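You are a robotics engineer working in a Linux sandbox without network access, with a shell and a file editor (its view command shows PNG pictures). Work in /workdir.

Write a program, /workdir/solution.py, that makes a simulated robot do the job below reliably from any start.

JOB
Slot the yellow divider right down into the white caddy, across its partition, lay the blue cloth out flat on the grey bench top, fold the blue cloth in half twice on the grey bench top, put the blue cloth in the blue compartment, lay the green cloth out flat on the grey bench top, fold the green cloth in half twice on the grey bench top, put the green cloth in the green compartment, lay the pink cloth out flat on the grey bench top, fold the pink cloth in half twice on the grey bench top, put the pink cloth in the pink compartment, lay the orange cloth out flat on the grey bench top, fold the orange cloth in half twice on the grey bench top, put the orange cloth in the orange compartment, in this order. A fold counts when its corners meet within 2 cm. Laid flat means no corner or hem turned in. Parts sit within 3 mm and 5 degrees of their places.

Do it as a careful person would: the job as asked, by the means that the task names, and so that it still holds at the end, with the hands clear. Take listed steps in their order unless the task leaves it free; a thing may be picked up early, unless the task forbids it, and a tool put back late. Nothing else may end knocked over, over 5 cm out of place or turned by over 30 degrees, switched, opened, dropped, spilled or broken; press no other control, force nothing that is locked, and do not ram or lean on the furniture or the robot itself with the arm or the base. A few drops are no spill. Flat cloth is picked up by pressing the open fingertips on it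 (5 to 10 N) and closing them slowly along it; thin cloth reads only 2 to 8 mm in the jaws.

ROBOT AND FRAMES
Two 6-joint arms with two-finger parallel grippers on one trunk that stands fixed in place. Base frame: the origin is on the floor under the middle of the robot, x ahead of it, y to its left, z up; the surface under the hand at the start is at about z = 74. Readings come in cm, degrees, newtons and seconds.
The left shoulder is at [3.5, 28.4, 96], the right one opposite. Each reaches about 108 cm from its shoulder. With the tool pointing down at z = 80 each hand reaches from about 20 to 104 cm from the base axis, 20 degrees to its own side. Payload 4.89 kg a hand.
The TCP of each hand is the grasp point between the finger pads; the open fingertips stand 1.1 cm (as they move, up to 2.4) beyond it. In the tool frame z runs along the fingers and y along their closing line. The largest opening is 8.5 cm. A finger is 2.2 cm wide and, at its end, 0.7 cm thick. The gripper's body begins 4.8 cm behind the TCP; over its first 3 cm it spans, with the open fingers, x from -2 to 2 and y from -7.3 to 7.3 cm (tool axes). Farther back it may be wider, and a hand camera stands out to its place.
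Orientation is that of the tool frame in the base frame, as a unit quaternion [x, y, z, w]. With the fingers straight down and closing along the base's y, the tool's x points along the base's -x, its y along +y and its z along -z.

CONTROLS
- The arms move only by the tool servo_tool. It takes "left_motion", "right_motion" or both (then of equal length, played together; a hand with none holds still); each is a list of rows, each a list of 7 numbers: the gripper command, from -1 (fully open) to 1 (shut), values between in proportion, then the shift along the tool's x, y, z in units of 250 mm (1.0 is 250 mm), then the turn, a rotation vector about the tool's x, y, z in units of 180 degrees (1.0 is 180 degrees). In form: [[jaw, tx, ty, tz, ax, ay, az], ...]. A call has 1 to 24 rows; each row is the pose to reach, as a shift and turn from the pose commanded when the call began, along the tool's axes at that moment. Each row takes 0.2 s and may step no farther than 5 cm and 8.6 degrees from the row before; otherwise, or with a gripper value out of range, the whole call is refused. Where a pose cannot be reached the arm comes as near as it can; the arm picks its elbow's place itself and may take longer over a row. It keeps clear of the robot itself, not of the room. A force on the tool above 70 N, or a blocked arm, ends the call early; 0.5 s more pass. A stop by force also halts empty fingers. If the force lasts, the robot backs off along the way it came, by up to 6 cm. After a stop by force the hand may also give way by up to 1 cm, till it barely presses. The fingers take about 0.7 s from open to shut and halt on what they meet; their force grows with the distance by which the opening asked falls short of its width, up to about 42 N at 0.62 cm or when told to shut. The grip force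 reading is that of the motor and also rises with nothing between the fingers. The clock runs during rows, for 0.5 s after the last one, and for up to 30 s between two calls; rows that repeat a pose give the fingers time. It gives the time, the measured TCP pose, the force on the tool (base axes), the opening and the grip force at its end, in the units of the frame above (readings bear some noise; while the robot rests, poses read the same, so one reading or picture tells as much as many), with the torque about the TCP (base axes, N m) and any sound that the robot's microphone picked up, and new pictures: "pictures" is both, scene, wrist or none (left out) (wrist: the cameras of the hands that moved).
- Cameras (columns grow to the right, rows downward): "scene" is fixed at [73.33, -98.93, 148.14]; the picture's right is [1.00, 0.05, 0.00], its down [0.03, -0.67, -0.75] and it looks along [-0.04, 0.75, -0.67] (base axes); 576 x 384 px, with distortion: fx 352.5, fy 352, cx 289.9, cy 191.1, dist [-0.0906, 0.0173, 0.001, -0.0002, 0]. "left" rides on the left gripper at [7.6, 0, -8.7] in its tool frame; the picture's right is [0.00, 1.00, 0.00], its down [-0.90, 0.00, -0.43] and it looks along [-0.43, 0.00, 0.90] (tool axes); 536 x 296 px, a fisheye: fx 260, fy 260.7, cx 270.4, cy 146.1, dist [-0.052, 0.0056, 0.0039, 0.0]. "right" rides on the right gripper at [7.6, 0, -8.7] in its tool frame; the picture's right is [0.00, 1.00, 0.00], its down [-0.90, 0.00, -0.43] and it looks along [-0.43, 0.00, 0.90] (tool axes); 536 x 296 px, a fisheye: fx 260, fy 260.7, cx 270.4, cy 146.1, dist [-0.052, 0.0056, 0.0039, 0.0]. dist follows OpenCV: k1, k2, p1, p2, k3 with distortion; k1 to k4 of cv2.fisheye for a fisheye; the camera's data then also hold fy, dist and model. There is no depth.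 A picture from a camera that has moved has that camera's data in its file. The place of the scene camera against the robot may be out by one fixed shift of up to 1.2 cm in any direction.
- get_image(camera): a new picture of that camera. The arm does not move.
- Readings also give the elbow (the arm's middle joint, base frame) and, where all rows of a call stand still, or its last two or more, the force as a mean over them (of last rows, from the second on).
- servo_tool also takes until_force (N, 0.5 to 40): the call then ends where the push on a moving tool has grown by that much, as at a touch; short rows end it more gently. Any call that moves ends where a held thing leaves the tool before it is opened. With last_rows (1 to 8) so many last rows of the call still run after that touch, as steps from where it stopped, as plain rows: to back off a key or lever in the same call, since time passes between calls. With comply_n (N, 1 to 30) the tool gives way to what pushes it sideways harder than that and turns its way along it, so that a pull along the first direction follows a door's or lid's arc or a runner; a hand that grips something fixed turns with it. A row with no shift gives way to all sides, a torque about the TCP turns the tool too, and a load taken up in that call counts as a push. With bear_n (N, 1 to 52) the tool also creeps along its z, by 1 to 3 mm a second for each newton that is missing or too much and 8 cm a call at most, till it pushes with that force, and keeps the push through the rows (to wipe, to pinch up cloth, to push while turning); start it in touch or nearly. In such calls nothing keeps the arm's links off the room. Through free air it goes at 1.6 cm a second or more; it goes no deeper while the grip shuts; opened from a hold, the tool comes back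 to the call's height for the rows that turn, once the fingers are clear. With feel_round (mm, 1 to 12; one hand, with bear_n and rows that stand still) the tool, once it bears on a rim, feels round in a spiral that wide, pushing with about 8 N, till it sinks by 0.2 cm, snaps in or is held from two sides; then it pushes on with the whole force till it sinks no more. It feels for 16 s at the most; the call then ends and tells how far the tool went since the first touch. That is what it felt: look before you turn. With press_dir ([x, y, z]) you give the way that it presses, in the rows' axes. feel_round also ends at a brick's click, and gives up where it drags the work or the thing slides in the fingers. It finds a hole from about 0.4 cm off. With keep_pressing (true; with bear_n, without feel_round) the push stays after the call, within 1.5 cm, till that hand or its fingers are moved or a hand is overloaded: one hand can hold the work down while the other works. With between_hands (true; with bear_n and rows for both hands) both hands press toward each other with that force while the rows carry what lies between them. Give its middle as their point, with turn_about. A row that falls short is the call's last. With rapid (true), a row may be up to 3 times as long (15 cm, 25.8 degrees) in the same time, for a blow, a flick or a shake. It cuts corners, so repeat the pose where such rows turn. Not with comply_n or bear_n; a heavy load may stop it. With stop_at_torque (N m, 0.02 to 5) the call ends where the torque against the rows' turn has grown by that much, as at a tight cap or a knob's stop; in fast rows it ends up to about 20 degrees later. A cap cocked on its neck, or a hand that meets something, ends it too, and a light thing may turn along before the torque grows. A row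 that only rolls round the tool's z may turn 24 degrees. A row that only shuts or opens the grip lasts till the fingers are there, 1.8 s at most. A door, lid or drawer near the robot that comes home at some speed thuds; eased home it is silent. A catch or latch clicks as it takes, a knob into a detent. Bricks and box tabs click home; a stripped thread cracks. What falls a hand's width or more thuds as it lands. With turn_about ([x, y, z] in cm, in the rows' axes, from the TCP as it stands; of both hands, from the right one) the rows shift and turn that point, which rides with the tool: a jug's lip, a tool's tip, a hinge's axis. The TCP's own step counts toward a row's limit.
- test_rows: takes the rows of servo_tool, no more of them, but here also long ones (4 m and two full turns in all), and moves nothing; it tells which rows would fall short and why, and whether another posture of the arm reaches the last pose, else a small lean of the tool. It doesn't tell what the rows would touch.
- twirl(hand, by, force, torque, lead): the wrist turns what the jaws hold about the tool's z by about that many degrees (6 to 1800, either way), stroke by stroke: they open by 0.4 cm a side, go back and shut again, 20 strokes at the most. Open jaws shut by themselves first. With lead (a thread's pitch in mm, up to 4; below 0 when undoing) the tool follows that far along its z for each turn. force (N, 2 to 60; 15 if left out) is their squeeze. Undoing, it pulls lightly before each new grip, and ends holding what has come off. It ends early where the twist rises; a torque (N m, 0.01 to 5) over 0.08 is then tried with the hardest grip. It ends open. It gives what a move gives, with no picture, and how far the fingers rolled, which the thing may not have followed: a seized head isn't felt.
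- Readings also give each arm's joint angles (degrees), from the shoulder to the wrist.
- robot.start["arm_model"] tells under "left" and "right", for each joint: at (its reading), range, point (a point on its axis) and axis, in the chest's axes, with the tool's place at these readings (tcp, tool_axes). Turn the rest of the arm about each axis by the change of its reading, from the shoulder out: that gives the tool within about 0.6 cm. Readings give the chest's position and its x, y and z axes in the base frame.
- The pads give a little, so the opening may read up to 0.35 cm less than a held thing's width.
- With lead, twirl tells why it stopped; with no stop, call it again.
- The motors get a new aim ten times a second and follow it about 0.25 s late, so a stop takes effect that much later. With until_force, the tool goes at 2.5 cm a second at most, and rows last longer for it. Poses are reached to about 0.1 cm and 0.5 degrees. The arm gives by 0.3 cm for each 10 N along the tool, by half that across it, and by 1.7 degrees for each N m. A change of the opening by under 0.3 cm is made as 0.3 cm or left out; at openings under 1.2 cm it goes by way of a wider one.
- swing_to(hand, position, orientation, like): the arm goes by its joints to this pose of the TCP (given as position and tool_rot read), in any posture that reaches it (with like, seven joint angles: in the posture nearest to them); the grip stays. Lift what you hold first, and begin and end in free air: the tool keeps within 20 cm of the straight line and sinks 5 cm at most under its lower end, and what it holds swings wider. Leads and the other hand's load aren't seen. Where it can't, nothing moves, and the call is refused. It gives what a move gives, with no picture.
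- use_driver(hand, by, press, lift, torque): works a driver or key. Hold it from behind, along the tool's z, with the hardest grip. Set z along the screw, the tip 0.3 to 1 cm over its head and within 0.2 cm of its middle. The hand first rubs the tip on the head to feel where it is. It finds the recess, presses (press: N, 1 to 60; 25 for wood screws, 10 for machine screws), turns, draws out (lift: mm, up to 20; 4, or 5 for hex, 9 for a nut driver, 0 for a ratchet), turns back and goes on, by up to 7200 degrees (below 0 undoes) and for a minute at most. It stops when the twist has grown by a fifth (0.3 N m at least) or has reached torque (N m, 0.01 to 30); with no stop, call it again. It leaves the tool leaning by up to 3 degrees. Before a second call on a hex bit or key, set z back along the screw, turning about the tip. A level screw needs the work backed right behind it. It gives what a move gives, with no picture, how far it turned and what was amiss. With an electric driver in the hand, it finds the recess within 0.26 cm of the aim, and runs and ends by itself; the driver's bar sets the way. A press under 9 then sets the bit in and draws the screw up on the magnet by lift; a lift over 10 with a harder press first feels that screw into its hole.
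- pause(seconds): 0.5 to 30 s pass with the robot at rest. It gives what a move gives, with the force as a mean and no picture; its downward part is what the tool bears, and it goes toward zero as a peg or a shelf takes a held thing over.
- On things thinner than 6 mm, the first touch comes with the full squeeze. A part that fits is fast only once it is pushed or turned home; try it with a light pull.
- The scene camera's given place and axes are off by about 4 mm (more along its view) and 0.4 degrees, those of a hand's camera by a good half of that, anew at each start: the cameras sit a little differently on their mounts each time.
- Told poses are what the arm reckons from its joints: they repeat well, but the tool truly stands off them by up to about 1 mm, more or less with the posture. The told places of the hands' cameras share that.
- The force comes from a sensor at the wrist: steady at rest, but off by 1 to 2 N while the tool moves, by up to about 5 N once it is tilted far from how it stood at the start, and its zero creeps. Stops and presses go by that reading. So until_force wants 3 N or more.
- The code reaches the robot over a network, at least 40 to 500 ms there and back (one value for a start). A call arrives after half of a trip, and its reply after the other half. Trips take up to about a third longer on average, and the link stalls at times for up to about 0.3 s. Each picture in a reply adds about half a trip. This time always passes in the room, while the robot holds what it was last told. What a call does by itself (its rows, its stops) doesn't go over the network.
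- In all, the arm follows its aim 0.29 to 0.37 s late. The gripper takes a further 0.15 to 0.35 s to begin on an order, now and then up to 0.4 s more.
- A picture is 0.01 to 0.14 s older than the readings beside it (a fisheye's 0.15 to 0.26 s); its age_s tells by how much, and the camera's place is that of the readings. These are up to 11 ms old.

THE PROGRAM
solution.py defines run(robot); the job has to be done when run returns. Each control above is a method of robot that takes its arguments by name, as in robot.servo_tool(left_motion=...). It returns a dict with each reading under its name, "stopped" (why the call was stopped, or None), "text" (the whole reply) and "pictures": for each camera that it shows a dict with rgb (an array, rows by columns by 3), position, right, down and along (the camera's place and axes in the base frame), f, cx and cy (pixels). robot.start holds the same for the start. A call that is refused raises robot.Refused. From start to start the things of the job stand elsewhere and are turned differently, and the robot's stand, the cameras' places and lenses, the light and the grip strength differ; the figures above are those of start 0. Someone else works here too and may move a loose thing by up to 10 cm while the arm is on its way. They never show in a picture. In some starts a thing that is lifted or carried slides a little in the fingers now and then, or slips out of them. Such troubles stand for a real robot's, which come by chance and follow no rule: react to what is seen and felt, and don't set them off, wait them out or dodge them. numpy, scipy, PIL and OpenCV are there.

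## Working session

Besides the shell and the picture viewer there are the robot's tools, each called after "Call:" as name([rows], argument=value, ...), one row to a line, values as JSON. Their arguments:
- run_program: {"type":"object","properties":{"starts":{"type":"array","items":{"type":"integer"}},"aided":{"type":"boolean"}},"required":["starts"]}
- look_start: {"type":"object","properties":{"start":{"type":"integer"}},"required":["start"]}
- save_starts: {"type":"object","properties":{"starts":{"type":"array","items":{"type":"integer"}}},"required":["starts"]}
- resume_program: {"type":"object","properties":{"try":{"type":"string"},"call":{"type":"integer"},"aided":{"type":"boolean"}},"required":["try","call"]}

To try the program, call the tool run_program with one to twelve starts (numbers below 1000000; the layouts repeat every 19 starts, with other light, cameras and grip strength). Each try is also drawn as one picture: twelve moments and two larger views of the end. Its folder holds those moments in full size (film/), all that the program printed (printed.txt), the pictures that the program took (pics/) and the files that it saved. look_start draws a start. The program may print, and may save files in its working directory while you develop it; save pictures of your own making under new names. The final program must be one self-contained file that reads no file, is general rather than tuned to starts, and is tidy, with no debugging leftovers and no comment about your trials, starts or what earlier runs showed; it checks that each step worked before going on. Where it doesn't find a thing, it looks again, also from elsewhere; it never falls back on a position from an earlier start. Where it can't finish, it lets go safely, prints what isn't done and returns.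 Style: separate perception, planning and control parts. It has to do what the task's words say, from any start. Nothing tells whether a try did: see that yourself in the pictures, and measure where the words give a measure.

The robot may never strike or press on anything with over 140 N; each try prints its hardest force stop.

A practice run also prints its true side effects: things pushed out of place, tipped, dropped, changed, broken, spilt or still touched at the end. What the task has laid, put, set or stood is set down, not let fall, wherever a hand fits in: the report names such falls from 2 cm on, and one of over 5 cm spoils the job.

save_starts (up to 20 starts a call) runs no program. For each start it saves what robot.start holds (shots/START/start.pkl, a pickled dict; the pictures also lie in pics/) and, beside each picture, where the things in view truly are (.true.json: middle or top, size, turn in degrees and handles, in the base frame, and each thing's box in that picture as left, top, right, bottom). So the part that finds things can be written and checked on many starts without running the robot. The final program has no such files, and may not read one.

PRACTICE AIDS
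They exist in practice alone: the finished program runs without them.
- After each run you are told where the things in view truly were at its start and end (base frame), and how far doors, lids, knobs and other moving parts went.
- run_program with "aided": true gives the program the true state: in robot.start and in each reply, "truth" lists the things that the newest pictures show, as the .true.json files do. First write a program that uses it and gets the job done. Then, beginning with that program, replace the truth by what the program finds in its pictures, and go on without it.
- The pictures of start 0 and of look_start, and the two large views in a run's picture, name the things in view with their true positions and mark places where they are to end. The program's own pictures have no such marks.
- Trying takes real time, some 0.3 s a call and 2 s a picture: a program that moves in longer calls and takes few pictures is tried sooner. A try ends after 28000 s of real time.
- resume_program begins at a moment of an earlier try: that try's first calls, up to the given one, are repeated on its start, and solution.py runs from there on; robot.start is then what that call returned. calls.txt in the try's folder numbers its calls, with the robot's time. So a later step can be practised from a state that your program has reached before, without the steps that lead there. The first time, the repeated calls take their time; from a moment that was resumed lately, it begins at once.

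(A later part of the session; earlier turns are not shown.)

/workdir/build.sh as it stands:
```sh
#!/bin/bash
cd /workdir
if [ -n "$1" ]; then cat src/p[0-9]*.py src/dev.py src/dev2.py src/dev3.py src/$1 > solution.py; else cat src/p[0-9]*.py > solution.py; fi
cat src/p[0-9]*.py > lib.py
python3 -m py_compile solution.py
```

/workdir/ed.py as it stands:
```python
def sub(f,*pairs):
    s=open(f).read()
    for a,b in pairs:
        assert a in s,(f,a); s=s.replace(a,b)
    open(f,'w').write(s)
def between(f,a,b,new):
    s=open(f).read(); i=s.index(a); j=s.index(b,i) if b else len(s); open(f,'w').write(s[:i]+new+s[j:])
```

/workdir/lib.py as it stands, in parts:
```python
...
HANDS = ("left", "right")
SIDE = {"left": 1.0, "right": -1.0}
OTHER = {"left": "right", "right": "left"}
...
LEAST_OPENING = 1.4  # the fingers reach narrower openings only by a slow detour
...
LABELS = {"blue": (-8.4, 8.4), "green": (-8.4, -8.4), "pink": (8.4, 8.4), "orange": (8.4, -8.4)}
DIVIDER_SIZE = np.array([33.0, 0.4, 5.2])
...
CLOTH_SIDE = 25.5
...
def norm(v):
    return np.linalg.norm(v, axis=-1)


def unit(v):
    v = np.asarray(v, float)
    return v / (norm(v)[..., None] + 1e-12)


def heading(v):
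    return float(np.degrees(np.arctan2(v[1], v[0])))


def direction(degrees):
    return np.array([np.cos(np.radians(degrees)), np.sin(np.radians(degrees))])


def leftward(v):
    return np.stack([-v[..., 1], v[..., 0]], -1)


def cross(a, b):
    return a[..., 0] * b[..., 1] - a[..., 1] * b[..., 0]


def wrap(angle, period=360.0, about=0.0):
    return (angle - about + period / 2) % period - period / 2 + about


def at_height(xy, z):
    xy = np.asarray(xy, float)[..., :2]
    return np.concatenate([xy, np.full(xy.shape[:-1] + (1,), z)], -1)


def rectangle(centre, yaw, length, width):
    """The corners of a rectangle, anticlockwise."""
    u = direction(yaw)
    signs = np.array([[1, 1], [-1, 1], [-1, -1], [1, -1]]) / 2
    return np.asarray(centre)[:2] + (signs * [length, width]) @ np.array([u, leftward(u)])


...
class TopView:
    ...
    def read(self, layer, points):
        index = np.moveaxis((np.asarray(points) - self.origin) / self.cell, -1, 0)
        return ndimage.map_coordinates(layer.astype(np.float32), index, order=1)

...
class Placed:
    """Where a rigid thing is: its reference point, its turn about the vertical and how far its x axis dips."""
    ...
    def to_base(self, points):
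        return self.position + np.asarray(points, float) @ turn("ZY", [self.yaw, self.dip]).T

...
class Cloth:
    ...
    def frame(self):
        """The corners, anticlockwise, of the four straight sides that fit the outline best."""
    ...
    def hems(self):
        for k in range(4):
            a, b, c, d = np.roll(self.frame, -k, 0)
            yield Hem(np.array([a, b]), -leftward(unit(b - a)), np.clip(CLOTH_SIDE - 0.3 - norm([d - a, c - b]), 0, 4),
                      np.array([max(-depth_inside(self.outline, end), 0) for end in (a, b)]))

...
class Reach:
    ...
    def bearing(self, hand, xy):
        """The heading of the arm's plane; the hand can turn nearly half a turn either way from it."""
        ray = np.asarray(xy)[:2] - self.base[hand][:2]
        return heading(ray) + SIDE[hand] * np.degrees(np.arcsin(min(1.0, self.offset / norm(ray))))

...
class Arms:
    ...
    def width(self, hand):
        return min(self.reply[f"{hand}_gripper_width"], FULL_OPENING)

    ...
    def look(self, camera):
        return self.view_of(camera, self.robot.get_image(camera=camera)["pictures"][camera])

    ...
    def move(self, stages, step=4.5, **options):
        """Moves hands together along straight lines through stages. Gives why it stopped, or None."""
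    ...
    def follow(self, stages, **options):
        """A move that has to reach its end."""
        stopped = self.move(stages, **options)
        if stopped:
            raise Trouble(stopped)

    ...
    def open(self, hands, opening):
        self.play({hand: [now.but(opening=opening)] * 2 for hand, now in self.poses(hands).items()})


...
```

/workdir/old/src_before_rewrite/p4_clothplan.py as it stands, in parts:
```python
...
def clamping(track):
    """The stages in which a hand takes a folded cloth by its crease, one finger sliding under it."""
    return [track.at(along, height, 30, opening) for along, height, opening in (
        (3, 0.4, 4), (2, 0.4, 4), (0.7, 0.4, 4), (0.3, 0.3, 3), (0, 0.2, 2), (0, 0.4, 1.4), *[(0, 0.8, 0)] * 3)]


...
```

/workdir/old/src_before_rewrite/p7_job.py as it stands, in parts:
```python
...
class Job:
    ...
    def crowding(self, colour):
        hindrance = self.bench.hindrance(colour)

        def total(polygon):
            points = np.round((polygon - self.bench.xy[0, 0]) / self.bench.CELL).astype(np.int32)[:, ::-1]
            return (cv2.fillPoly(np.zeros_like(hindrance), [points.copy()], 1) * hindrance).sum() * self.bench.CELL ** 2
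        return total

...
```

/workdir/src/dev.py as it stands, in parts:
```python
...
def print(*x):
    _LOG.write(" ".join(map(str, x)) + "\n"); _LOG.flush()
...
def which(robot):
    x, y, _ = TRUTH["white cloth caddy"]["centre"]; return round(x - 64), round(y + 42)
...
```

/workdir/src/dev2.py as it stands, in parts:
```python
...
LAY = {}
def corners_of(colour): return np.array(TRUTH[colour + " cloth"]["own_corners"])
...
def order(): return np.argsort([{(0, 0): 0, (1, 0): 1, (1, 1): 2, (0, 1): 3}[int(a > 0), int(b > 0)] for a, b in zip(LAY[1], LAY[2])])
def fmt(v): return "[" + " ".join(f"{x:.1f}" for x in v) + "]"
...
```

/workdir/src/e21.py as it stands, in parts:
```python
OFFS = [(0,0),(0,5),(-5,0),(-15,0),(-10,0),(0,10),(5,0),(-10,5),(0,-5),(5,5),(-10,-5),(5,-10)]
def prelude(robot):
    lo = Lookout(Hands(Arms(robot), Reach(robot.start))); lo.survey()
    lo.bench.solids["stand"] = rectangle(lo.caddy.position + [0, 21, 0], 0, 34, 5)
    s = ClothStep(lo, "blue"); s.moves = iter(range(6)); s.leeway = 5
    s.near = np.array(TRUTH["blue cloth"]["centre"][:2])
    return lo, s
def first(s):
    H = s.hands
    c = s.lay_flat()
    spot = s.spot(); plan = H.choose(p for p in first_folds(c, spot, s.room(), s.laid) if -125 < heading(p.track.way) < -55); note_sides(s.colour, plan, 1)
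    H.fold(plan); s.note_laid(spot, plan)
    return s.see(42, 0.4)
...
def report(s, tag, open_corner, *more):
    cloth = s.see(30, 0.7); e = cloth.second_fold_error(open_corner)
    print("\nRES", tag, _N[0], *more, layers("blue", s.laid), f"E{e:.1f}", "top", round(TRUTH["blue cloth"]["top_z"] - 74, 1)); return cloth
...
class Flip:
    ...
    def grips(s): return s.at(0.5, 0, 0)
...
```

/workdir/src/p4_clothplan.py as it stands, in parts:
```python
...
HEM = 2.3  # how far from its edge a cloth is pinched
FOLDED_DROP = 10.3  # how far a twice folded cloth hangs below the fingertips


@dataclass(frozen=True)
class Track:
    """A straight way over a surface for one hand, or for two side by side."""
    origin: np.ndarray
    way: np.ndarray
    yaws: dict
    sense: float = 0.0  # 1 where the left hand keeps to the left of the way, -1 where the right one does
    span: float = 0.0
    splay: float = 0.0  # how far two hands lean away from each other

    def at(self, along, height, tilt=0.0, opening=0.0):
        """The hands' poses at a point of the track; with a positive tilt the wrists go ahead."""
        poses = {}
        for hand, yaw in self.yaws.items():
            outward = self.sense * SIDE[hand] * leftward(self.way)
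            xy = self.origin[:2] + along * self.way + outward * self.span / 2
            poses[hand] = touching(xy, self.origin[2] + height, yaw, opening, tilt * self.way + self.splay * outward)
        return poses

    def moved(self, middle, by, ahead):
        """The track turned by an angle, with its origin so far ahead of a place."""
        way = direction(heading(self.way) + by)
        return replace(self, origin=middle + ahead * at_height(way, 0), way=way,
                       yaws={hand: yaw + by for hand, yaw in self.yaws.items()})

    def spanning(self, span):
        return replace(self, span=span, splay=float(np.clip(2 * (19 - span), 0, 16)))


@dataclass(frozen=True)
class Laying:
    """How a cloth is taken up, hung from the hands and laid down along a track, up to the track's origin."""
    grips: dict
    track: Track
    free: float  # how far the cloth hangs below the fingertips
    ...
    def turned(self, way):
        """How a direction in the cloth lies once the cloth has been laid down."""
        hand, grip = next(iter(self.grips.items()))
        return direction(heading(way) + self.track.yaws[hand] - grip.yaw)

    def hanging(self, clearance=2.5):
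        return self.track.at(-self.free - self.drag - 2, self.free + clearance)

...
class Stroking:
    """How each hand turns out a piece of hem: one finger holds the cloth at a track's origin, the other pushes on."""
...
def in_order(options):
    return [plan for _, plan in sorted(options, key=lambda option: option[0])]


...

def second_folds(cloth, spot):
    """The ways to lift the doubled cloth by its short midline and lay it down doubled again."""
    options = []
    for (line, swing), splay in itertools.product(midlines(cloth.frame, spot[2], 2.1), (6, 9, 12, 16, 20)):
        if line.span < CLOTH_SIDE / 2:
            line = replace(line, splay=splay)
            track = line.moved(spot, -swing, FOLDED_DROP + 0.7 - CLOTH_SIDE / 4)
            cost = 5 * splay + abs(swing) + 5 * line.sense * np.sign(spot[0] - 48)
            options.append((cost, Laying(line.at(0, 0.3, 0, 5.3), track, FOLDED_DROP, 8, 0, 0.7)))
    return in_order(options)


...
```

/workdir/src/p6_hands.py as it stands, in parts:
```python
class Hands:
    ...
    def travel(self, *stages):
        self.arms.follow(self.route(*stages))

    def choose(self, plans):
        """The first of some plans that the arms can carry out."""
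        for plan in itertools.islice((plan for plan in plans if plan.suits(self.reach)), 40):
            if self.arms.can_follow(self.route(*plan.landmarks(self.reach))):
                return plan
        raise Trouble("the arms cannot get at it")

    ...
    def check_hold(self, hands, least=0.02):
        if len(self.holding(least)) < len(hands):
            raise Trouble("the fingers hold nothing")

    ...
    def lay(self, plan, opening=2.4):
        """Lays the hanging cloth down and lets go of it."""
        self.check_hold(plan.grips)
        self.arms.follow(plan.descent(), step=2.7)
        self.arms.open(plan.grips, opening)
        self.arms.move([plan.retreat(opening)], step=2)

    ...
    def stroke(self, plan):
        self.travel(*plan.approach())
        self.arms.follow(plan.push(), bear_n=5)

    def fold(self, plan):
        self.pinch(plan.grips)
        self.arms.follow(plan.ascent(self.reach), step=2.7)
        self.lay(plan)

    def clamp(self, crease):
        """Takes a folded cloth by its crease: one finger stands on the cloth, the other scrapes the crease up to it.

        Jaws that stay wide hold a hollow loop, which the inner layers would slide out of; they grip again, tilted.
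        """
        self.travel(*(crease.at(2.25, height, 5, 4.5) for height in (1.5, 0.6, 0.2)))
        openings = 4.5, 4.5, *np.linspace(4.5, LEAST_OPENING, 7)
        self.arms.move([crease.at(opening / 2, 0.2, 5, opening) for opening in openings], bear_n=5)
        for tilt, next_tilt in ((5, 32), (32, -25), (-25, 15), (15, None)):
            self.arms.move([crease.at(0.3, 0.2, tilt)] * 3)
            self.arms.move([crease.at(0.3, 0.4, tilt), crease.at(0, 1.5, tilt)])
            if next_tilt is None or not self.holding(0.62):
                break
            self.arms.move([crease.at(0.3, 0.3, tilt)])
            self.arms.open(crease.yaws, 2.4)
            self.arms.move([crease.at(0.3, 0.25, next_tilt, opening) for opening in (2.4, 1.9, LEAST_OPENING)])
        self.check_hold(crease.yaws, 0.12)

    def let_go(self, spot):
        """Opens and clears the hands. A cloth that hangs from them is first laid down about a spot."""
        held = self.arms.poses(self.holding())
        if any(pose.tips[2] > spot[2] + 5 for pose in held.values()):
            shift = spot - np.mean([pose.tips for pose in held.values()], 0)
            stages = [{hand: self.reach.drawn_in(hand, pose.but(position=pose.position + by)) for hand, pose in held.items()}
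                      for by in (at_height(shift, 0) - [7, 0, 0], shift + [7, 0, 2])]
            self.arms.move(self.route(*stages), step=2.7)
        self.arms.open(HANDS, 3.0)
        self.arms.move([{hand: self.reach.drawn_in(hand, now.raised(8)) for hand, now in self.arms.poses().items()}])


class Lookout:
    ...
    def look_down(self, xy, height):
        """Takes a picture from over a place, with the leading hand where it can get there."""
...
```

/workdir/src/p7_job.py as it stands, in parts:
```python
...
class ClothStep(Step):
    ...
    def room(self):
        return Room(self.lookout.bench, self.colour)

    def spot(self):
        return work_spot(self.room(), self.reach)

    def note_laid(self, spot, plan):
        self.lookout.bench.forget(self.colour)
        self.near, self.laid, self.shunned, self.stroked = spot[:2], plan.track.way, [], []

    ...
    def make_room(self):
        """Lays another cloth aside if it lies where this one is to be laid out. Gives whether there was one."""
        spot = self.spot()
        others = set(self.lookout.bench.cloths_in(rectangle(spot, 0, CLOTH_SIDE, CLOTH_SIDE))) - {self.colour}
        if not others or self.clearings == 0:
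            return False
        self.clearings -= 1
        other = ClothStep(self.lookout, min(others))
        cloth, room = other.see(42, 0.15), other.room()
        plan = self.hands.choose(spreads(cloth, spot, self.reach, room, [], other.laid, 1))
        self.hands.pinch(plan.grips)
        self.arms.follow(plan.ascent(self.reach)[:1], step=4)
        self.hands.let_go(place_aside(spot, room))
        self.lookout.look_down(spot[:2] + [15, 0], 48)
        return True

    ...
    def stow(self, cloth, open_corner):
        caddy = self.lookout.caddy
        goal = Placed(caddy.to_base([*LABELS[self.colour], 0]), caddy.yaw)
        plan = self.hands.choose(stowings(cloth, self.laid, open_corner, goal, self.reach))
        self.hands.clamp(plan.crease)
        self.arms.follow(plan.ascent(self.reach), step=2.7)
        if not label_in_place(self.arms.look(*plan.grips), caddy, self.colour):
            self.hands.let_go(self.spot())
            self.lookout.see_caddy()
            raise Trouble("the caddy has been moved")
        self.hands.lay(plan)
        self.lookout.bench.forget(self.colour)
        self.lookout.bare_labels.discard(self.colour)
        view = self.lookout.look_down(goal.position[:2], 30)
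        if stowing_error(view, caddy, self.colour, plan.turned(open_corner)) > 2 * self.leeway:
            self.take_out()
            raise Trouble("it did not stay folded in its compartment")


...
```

View /workdir/v/a.png

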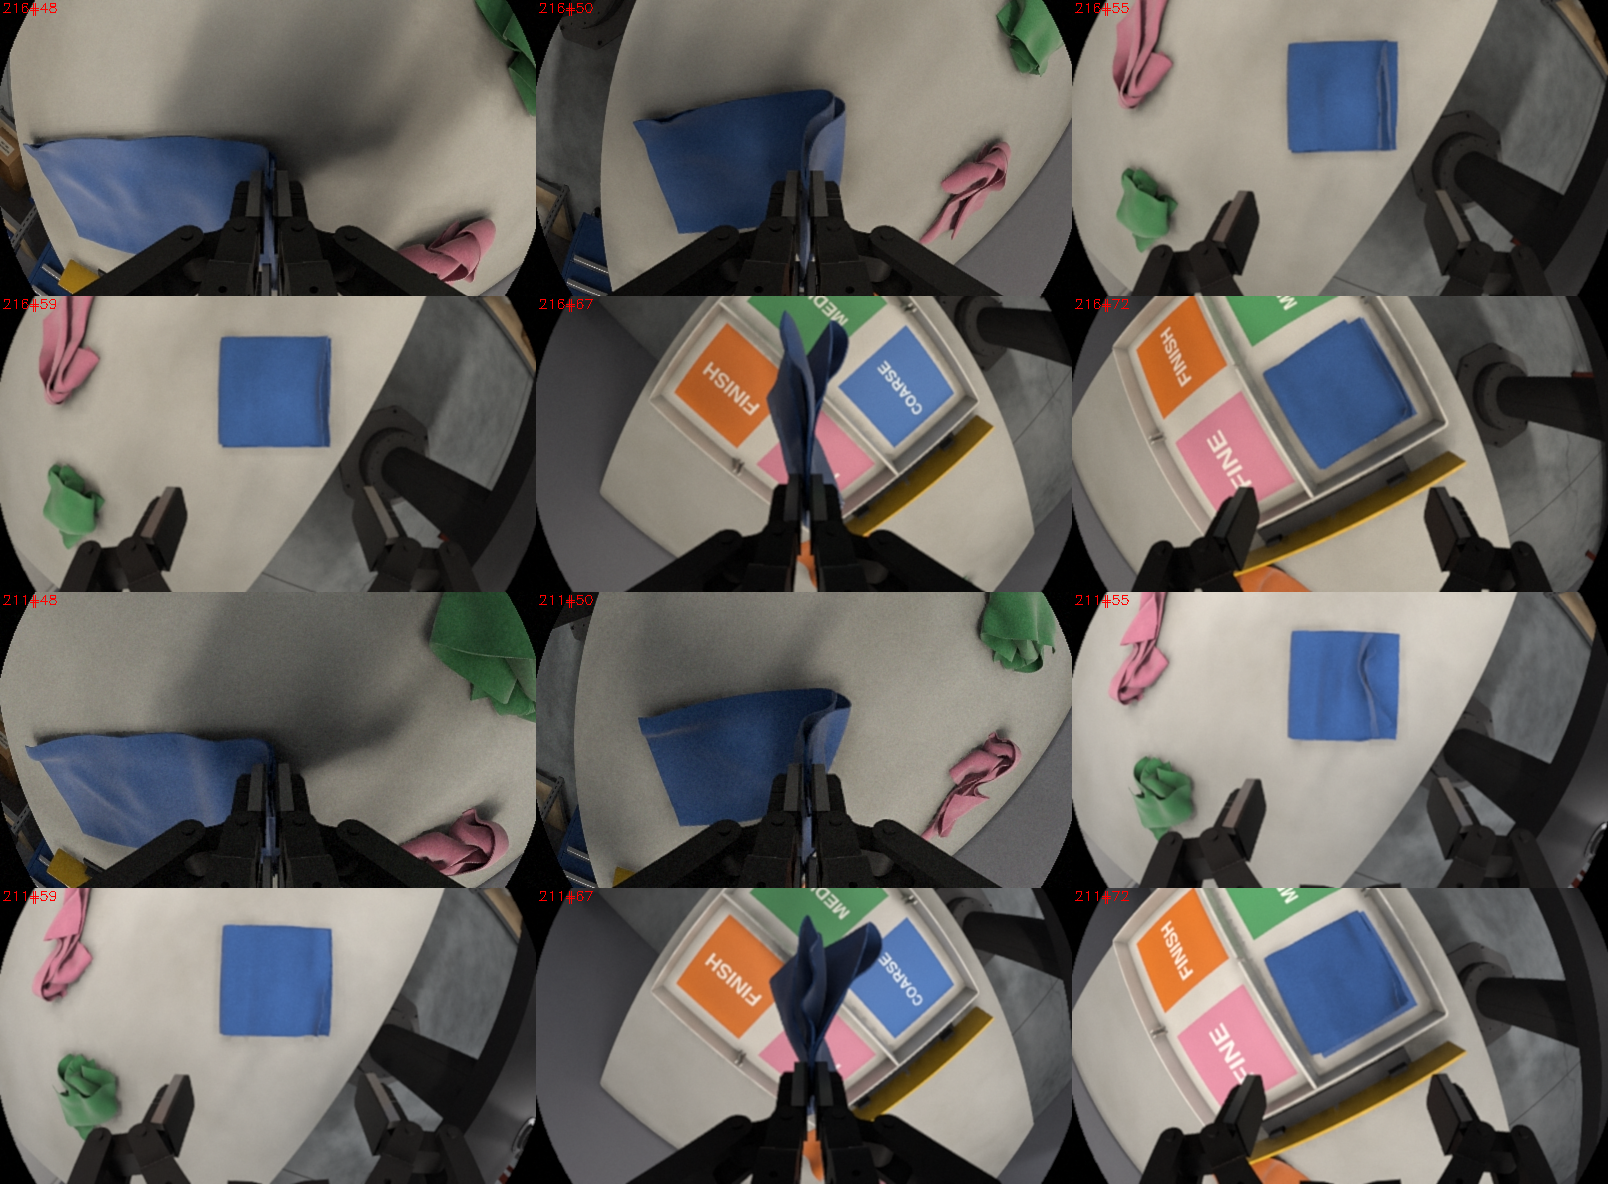

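```bash
cd /workdir && cat ed.py && cp -r src old/src_033 && cat > /tmp/e.py <<'E'
from ed import *
f='src/p4_clothplan.py'
sub(f,("FOLDED_DROP = 10.3  # how far a twice folded cloth hangs below the fingertips\n",
"BITE = 3.5  # how far from their edge the layers of a folded cloth are clamped\nCLAMP_OPENING = 5.6\n"))
between(f,"@dataclass(frozen=True)\nclass Stowing","@dataclass(frozen=True)\nclass Stroking",'''@dataclass(frozen=True)
class Flipping(Laying):
    """A laying that clamps one end of a doubled cloth and turns it over, on a slack arc, onto the other end."""
    edge: Track = None

    def ascent(self, reach):
        return [self.edge.at(-along * self.free, height * self.free) for along, height in ((0.2, 0.5), (0.7, 0.87))]

    def descent(self):
        at, free = self.track.at, self.free
        return [at(-0.8 * free, 0.8 * free, self.tilt / 3), at(-0.24 * free, 0.42 * free, self.tilt),
                at(0, self.height, self.tilt)]

    def smoothing(self):
        return Stroking([self.track.moved(self.track.origin + [0, 0, 0.5], 0, -2.5)])

    def landmarks(self, reach):
        return super().landmarks(reach) + self.smoothing().landmarks(reach)


@dataclass(frozen=True)
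class Stowing(Laying):
    """A laying that clamps all layers of a folded cloth and leads over the caddy's walls."""
    edge: Track = None

    def ascent(self, reach):
        clearance = DIVIDER_SIZE[2] + 3
        return [self.edge.at(-4, self.free), self.edge.at(-4, self.free + clearance), self.hanging(clearance)]

    def descent(self):
        return [self.hanging(), *super().descent()]


''')
sub(f,('''    def moved(self, middle, by, ahead):''','''    def clamping(self, opening, height=0.2):
        """The poses that keep the rear fingers at the origin, on a folded cloth, and the front ones on the bench."""
        return self.at(max(opening / 2, 0.3), height, 4.5, opening)

    def moved(self, middle, by, ahead):'''))
s=open(f).read(); s=s[:s.index("def second_folds")]+'''def across_hem(hem, sense, z, splay):
    """The track that leads both hands outward over the ends of a hem, with their cameras outward."""
    along = hem.ends[1] - hem.ends[0]
    yaws = {hand: wrap(heading(sense * along) - 90) - 90 * SIDE[hand] for hand in HANDS}
    return Track(at_height(hem.ends.mean(0) - BITE * hem.outward, z), hem.outward, yaws, sense, norm(along) - 4.2, splay)


def footing(edge, room):
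    """How much is in the way of the fingers that come down on the bench to clamp an edge."""
    return room.crowding(rectangle(edge.origin[:2] + CLAMP_OPENING * edge.way, heading(edge.way), 3, edge.span + 3))


def second_folds(cloth, z, room):
    """The ways to turn one end of the doubled cloth over onto the other."""
    ends = sorted(cloth.hems(), key=lambda hem: norm(hem.ends[1] - hem.ends[0]))[:2]
    options = []
    for (held, other), sense, splay, tilt in itertools.product(
            (ends, ends[::-1]), (1, -1), (6, 9, 12, 16, 20), (40, 25, 10)):
        edge, track = across_hem(held, sense, z, splay), across_hem(other, -sense, z, splay)
        plan = Flipping(edge.clamping(CLAMP_OPENING), track.moved(track.origin, 0, 0.5),
                        norm(track.origin - edge.origin) / 2, 0, tilt, 1.1, edge)
        if sense * held.outward[0] > -0.2:
            options.append((5 * splay - 2 * tilt + 3 * footing(edge, room), plan))
    return in_order(options)


def stowings(cloth, open_corner, goal, reach):
    """The ways to hang a folded cloth from its four own corners and lay it down about a goal."""
    k = np.argmax(cloth.frame @ open_corner)
    way, diagonal = unit(cloth.frame[k] - cloth.frame[k - 2]), CLOTH_SIDE / np.sqrt(2)
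    bite = BITE + 0.5
    place = at_height(cloth.frame[k] - bite * way, reach.bench_z)
    options = []
    for hand, quarter, corner, tilt in itertools.product(HANDS, (90, -90), (45, 135, 225, 315), (25, 10, 0)):
        yaw = wrap(heading(way) + quarter, about=reach.bearing(hand, place))
        edge = Track(place, way, {hand: yaw})
        by = wrap(goal.yaw + corner + quarter, about=reach.bearing(hand, goal.position)) - yaw
        track = edge.moved(goal.position, by, diagonal / 2 - bite - 0.4)
        options.append((abs(by) + abs(yaw) / 4 + norm(goal.position - reach.base[hand]) - 4 * tilt,
                        Stowing(edge.clamping(CLAMP_OPENING), track, diagonal - bite, 2, tilt, 1.0, edge)))
    return in_order(options)

'''
open(f,'w').write(s)
f='src/p6_hands.py'
between(f,"    def clamp(self, crease):","    def let_go(",'''    def clamp(self, edge):
        """Takes all layers of a folded cloth: one finger stands on it, the other scrapes its edges up to that one."""
        self.travel(*(edge.clamping(CLAMP_OPENING, height) for height in (1.5, 0.6, 0.2)))
        openings = CLAMP_OPENING, CLAMP_OPENING, *np.linspace(CLAMP_OPENING, LEAST_OPENING, 8)
        self.arms.move([edge.clamping(opening) for opening in openings], bear_n=5)
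        self.arms.move([edge.clamping(0)] * 3)
        self.arms.move([edge.clamping(0, 0.4), edge.at(0, 1.5, 4.5)])
        self.check_hold(edge.yaws, 0.12)

    def flip(self, plan):
        self.clamp(plan.edge)
        self.arms.follow(plan.ascent(self.reach), step=2.7)
        self.lay(plan, 1.6)
        self.stroke(plan.smoothing())

''')
f='src/p7_job.py'
sub(f,('''        spot = self.spot()
        plan = self.hands.choose(second_folds(doubled, spot))
        self.hands.fold(plan)
        open_corner = -unit(plan.turned(self.laid) + plan.track.way)
        self.note_laid(spot, plan)
''','''        plan = self.hands.choose(second_folds(doubled, self.reach.bench_z, self.room()))
        self.hands.flip(plan)
        open_corner = unit(plan.track.way - self.laid)
        self.note_laid(doubled.middle + CLOTH_SIDE / 4 * plan.track.way, plan)
'''),("stowings(cloth, self.laid, open_corner","stowings(cloth, open_corner"),("plan.crease","plan.edge"))
E
PYTHONPATH=.:$PYTHONPATH python3 /tmp/e.py
cp src/eh.txt src/e22.py
cat >> src/e22.py <<'E'
def layers(colour, way):
    c = corners_of(colour)[order()][[1, 0, 3, 2]]; m = np.array(TRUTH[colour + " cloth"]["centre"]); q = c[:3, :2] - c[3, :2]
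    lat = leftward(way) * np.sign((c[:, :2].mean(0) - m[:2]) @ leftward(way))
    return f"M {norm(c[:, None, :2] - c[:, :2]).max():.1f} {norm(c[:, None] - c).max():.1f} {fmt(q @ way)}{fmt(q @ lat)} z{fmt(c[:, 2] - 74)}"
def trial(robot):
    lo, s = prelude(robot); H, A = s.hands, s.arms
    k = OFFS.index(which(robot)); treat, stow = "PAS"[k % 3], ("C", "E", "I", "E2")[k % 4]; print("VAR", treat, stow)
    doubled = first(s); z = s.reach.bench_z
    f = H.choose(second_folds(doubled, z, s.room())); e = f.track.way; LAY[2] = (corners_of("blue")[:, :2] - doubled.middle) @ e
    open_corner = unit(e - s.laid); oh = min(HANDS, key=lambda h: f.grips[h].xy @ s.laid)
    H.clamp(f.edge); A.follow(f.ascent(s.reach), step=2.7); w = f"{A.width(oh):.2f}/{A.width(OTHER[oh]):.2f}"; H.lay(f, 1.6); H.stroke(f.smoothing())
    s.note_laid(doubled.middle + 6.4 * e, f)
    cloth = report(s, "F", open_corner, f"T{f.tilt}", w)
    tip = cloth.frame[np.argmax(cloth.frame @ open_corner)]; out = leftward(e) * np.sign(cross(e, open_corner)); yaw = f.track.yaws[oh]
    if treat == "P":
        t = Track(at_height(tip - 0.9 * e - 0.9 * out, z + 0.4), e, {oh: yaw})
        H.travel(t.at(-1.5, 2), t.at(-1.5, 0.8), t.at(0, 0.5), t.at(0, 0.2)); A.move([t.at(0, 0.2)] * 20, bear_n=20)
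    elif treat == "A":
        t = Track(at_height(tip - 4.2 * e - 1.3 * out, z + 0.4), e, {oh: yaw}); p = lambda o, h=0.2: t.at(o / 2, h, 0, o)
        H.travel(p(1.6, 2), p(1.6, 0.6), p(3.4, 0.4), p(3.4)); A.move([p(o) for o in (3.4, 3.4, 3.4, 3.0, 2.6, 2.2, 2.2, 2.6, 3.0, 3.4, 4, 5, 5)], bear_n=5)
    else:
        H.stroke(Stroking([Track(at_height(tip - 5.5 * e - 0.9 * out, z + 0.5), e, {oh: yaw})]))
    cloth = report(s, "    " + treat, open_corner)
    goal = Placed(lo.caddy.to_base([*LABELS["blue"], 0]), lo.caddy.yaw)
    if stow in "CI":
        plans = stowings(cloth, open_corner, goal, s.reach)
        if stow == "I": plans = [replace(p, track=replace(p.track, way=-p.track.way).moved(goal.position, 0, 4.6)) for p in plans]
    else:
        hem = max(cloth.hems(), key=lambda h: h.outward @ out); way = hem.outward; off = 0.5 if stow == "E" else 2.5
        place = at_height(hem.ends.mean(0) - BITE * way + off * e, z); options = []
        for hand, quarter, side, tilt in itertools.product(HANDS, (90, -90), (0, 90, 180, 270), (15, 0)):
            yaw = wrap(heading(way) + quarter, about=s.reach.bearing(hand, place)); edge = Track(place, way, {hand: yaw})
            by = wrap(goal.yaw + side + quarter, about=s.reach.bearing(hand, goal.position)) - yaw
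            options.append((abs(by) + abs(yaw) / 4 + 100 * (hand == "left") - 4 * tilt, Stowing(edge.clamping(5.6), edge.moved(goal.position + off * at_height(direction(heading(e) + by), 0), by, 2.4), 9.4, 2.5, tilt, 1.0, edge)))
        plans = in_order(options)
    plan = H.choose(plans); (hand,) = plan.grips
    H.clamp(plan.edge); w0 = A.width(hand); A.follow(plan.ascent(s.reach), step=2.7); A.look(hand); w = A.width(hand); H.lay(plan, 1.8); lo.look_down(goal.position[:2], 30)
    print("\nRES    ", stow, _N[0], plan.tilt, w0, w, layers("blue", plan.turned(e)), round(TRUTH["blue cloth"]["top_z"] - 74, 1))
    if stow in "CI":
        t = replace(plan.track, origin=plan.track.origin + [0, 0, 0.5]).moved(plan.track.origin + [0, 0, 0.5], 0, -1.2); p = lambda o, h=0.2: t.at((o - 1.5) / 2, h, -1, o)
        H.travel(p(1.5, 1.5), p(1.5, 0.6), p(1.5)); A.move([p(o) for o in (1.5, 1.5, 2.2, 2.9, 3.6, 4.3, 5, 5, 5)], bear_n=5); lo.look_down(goal.position[:2], 30)
        print("\nRES     sk", _N[0], layers("blue", plan.turned(e)), round(TRUTH["blue cloth"]["top_z"] - 74, 1))
E
./build.sh e22.py && for L in 0 1 2 3 4 6 7 9 11 13 17 18; do python3 mock.py $L >/dev/null 2>&1; echo -n "$L: "; grep -h "^RES" /tmp/mock/log.txt | sed -E 's/ M .*//; s/RES +//' | tr '\n' '|'; echo; done
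```

```text
def sub(f,*pairs):
    s=open(f).read()
    for a,b in pairs:
        assert a in s,(f,a); s=s.replace(a,b)
    open(f,'w').write(s)
def between(f,a,b,new):
    s=open(f).read(); i=s.index(a); j=s.index(b,i) if b else len(s); open(f,'w').write(s[:i]+new+s[j:])
0: F 58 T40 0.40/0.40|P 62|C 75 25 0.4 0.4|sk 79|
1: F 52 T40 0.40/0.40|A 56|E 69 15 0.4 0.4|
2: F 55 T40 0.40/0.40|S 59|I 71 25 0.4 0.4|sk 75|
3: F 55 T40 0.40/0.40|P 59|E2 72 15 0.4 0.4|
4: F 65 T25 0.40/0.40|A 69|C 82 25 0.4 0.4|sk 86|
6: F 52 T40 0.40/0.40|S 56|E 68 15 0.4 0.4|
7: F 66 T40 0.40/0.40|P 70|I 82 25 0.4 0.4|sk 86|
9: F 50 T25 0.40/0.40|A 54|E2 67 15 0.4 0.4|
11: F 51 T40 0.40/0.40|S 55|C 68 25 0.4 0.4|sk 72|
13: F 66 T40 0.40/0.40|P 70|E 82 15 0.4 0.4|
17: F 55 T25 0.40/0.40|A 59|I 71 25 0.4 0.4|sk 75|
18: F 60 T40 0.40/0.40|S 64|E2 77 15 0.4 0.4|
```

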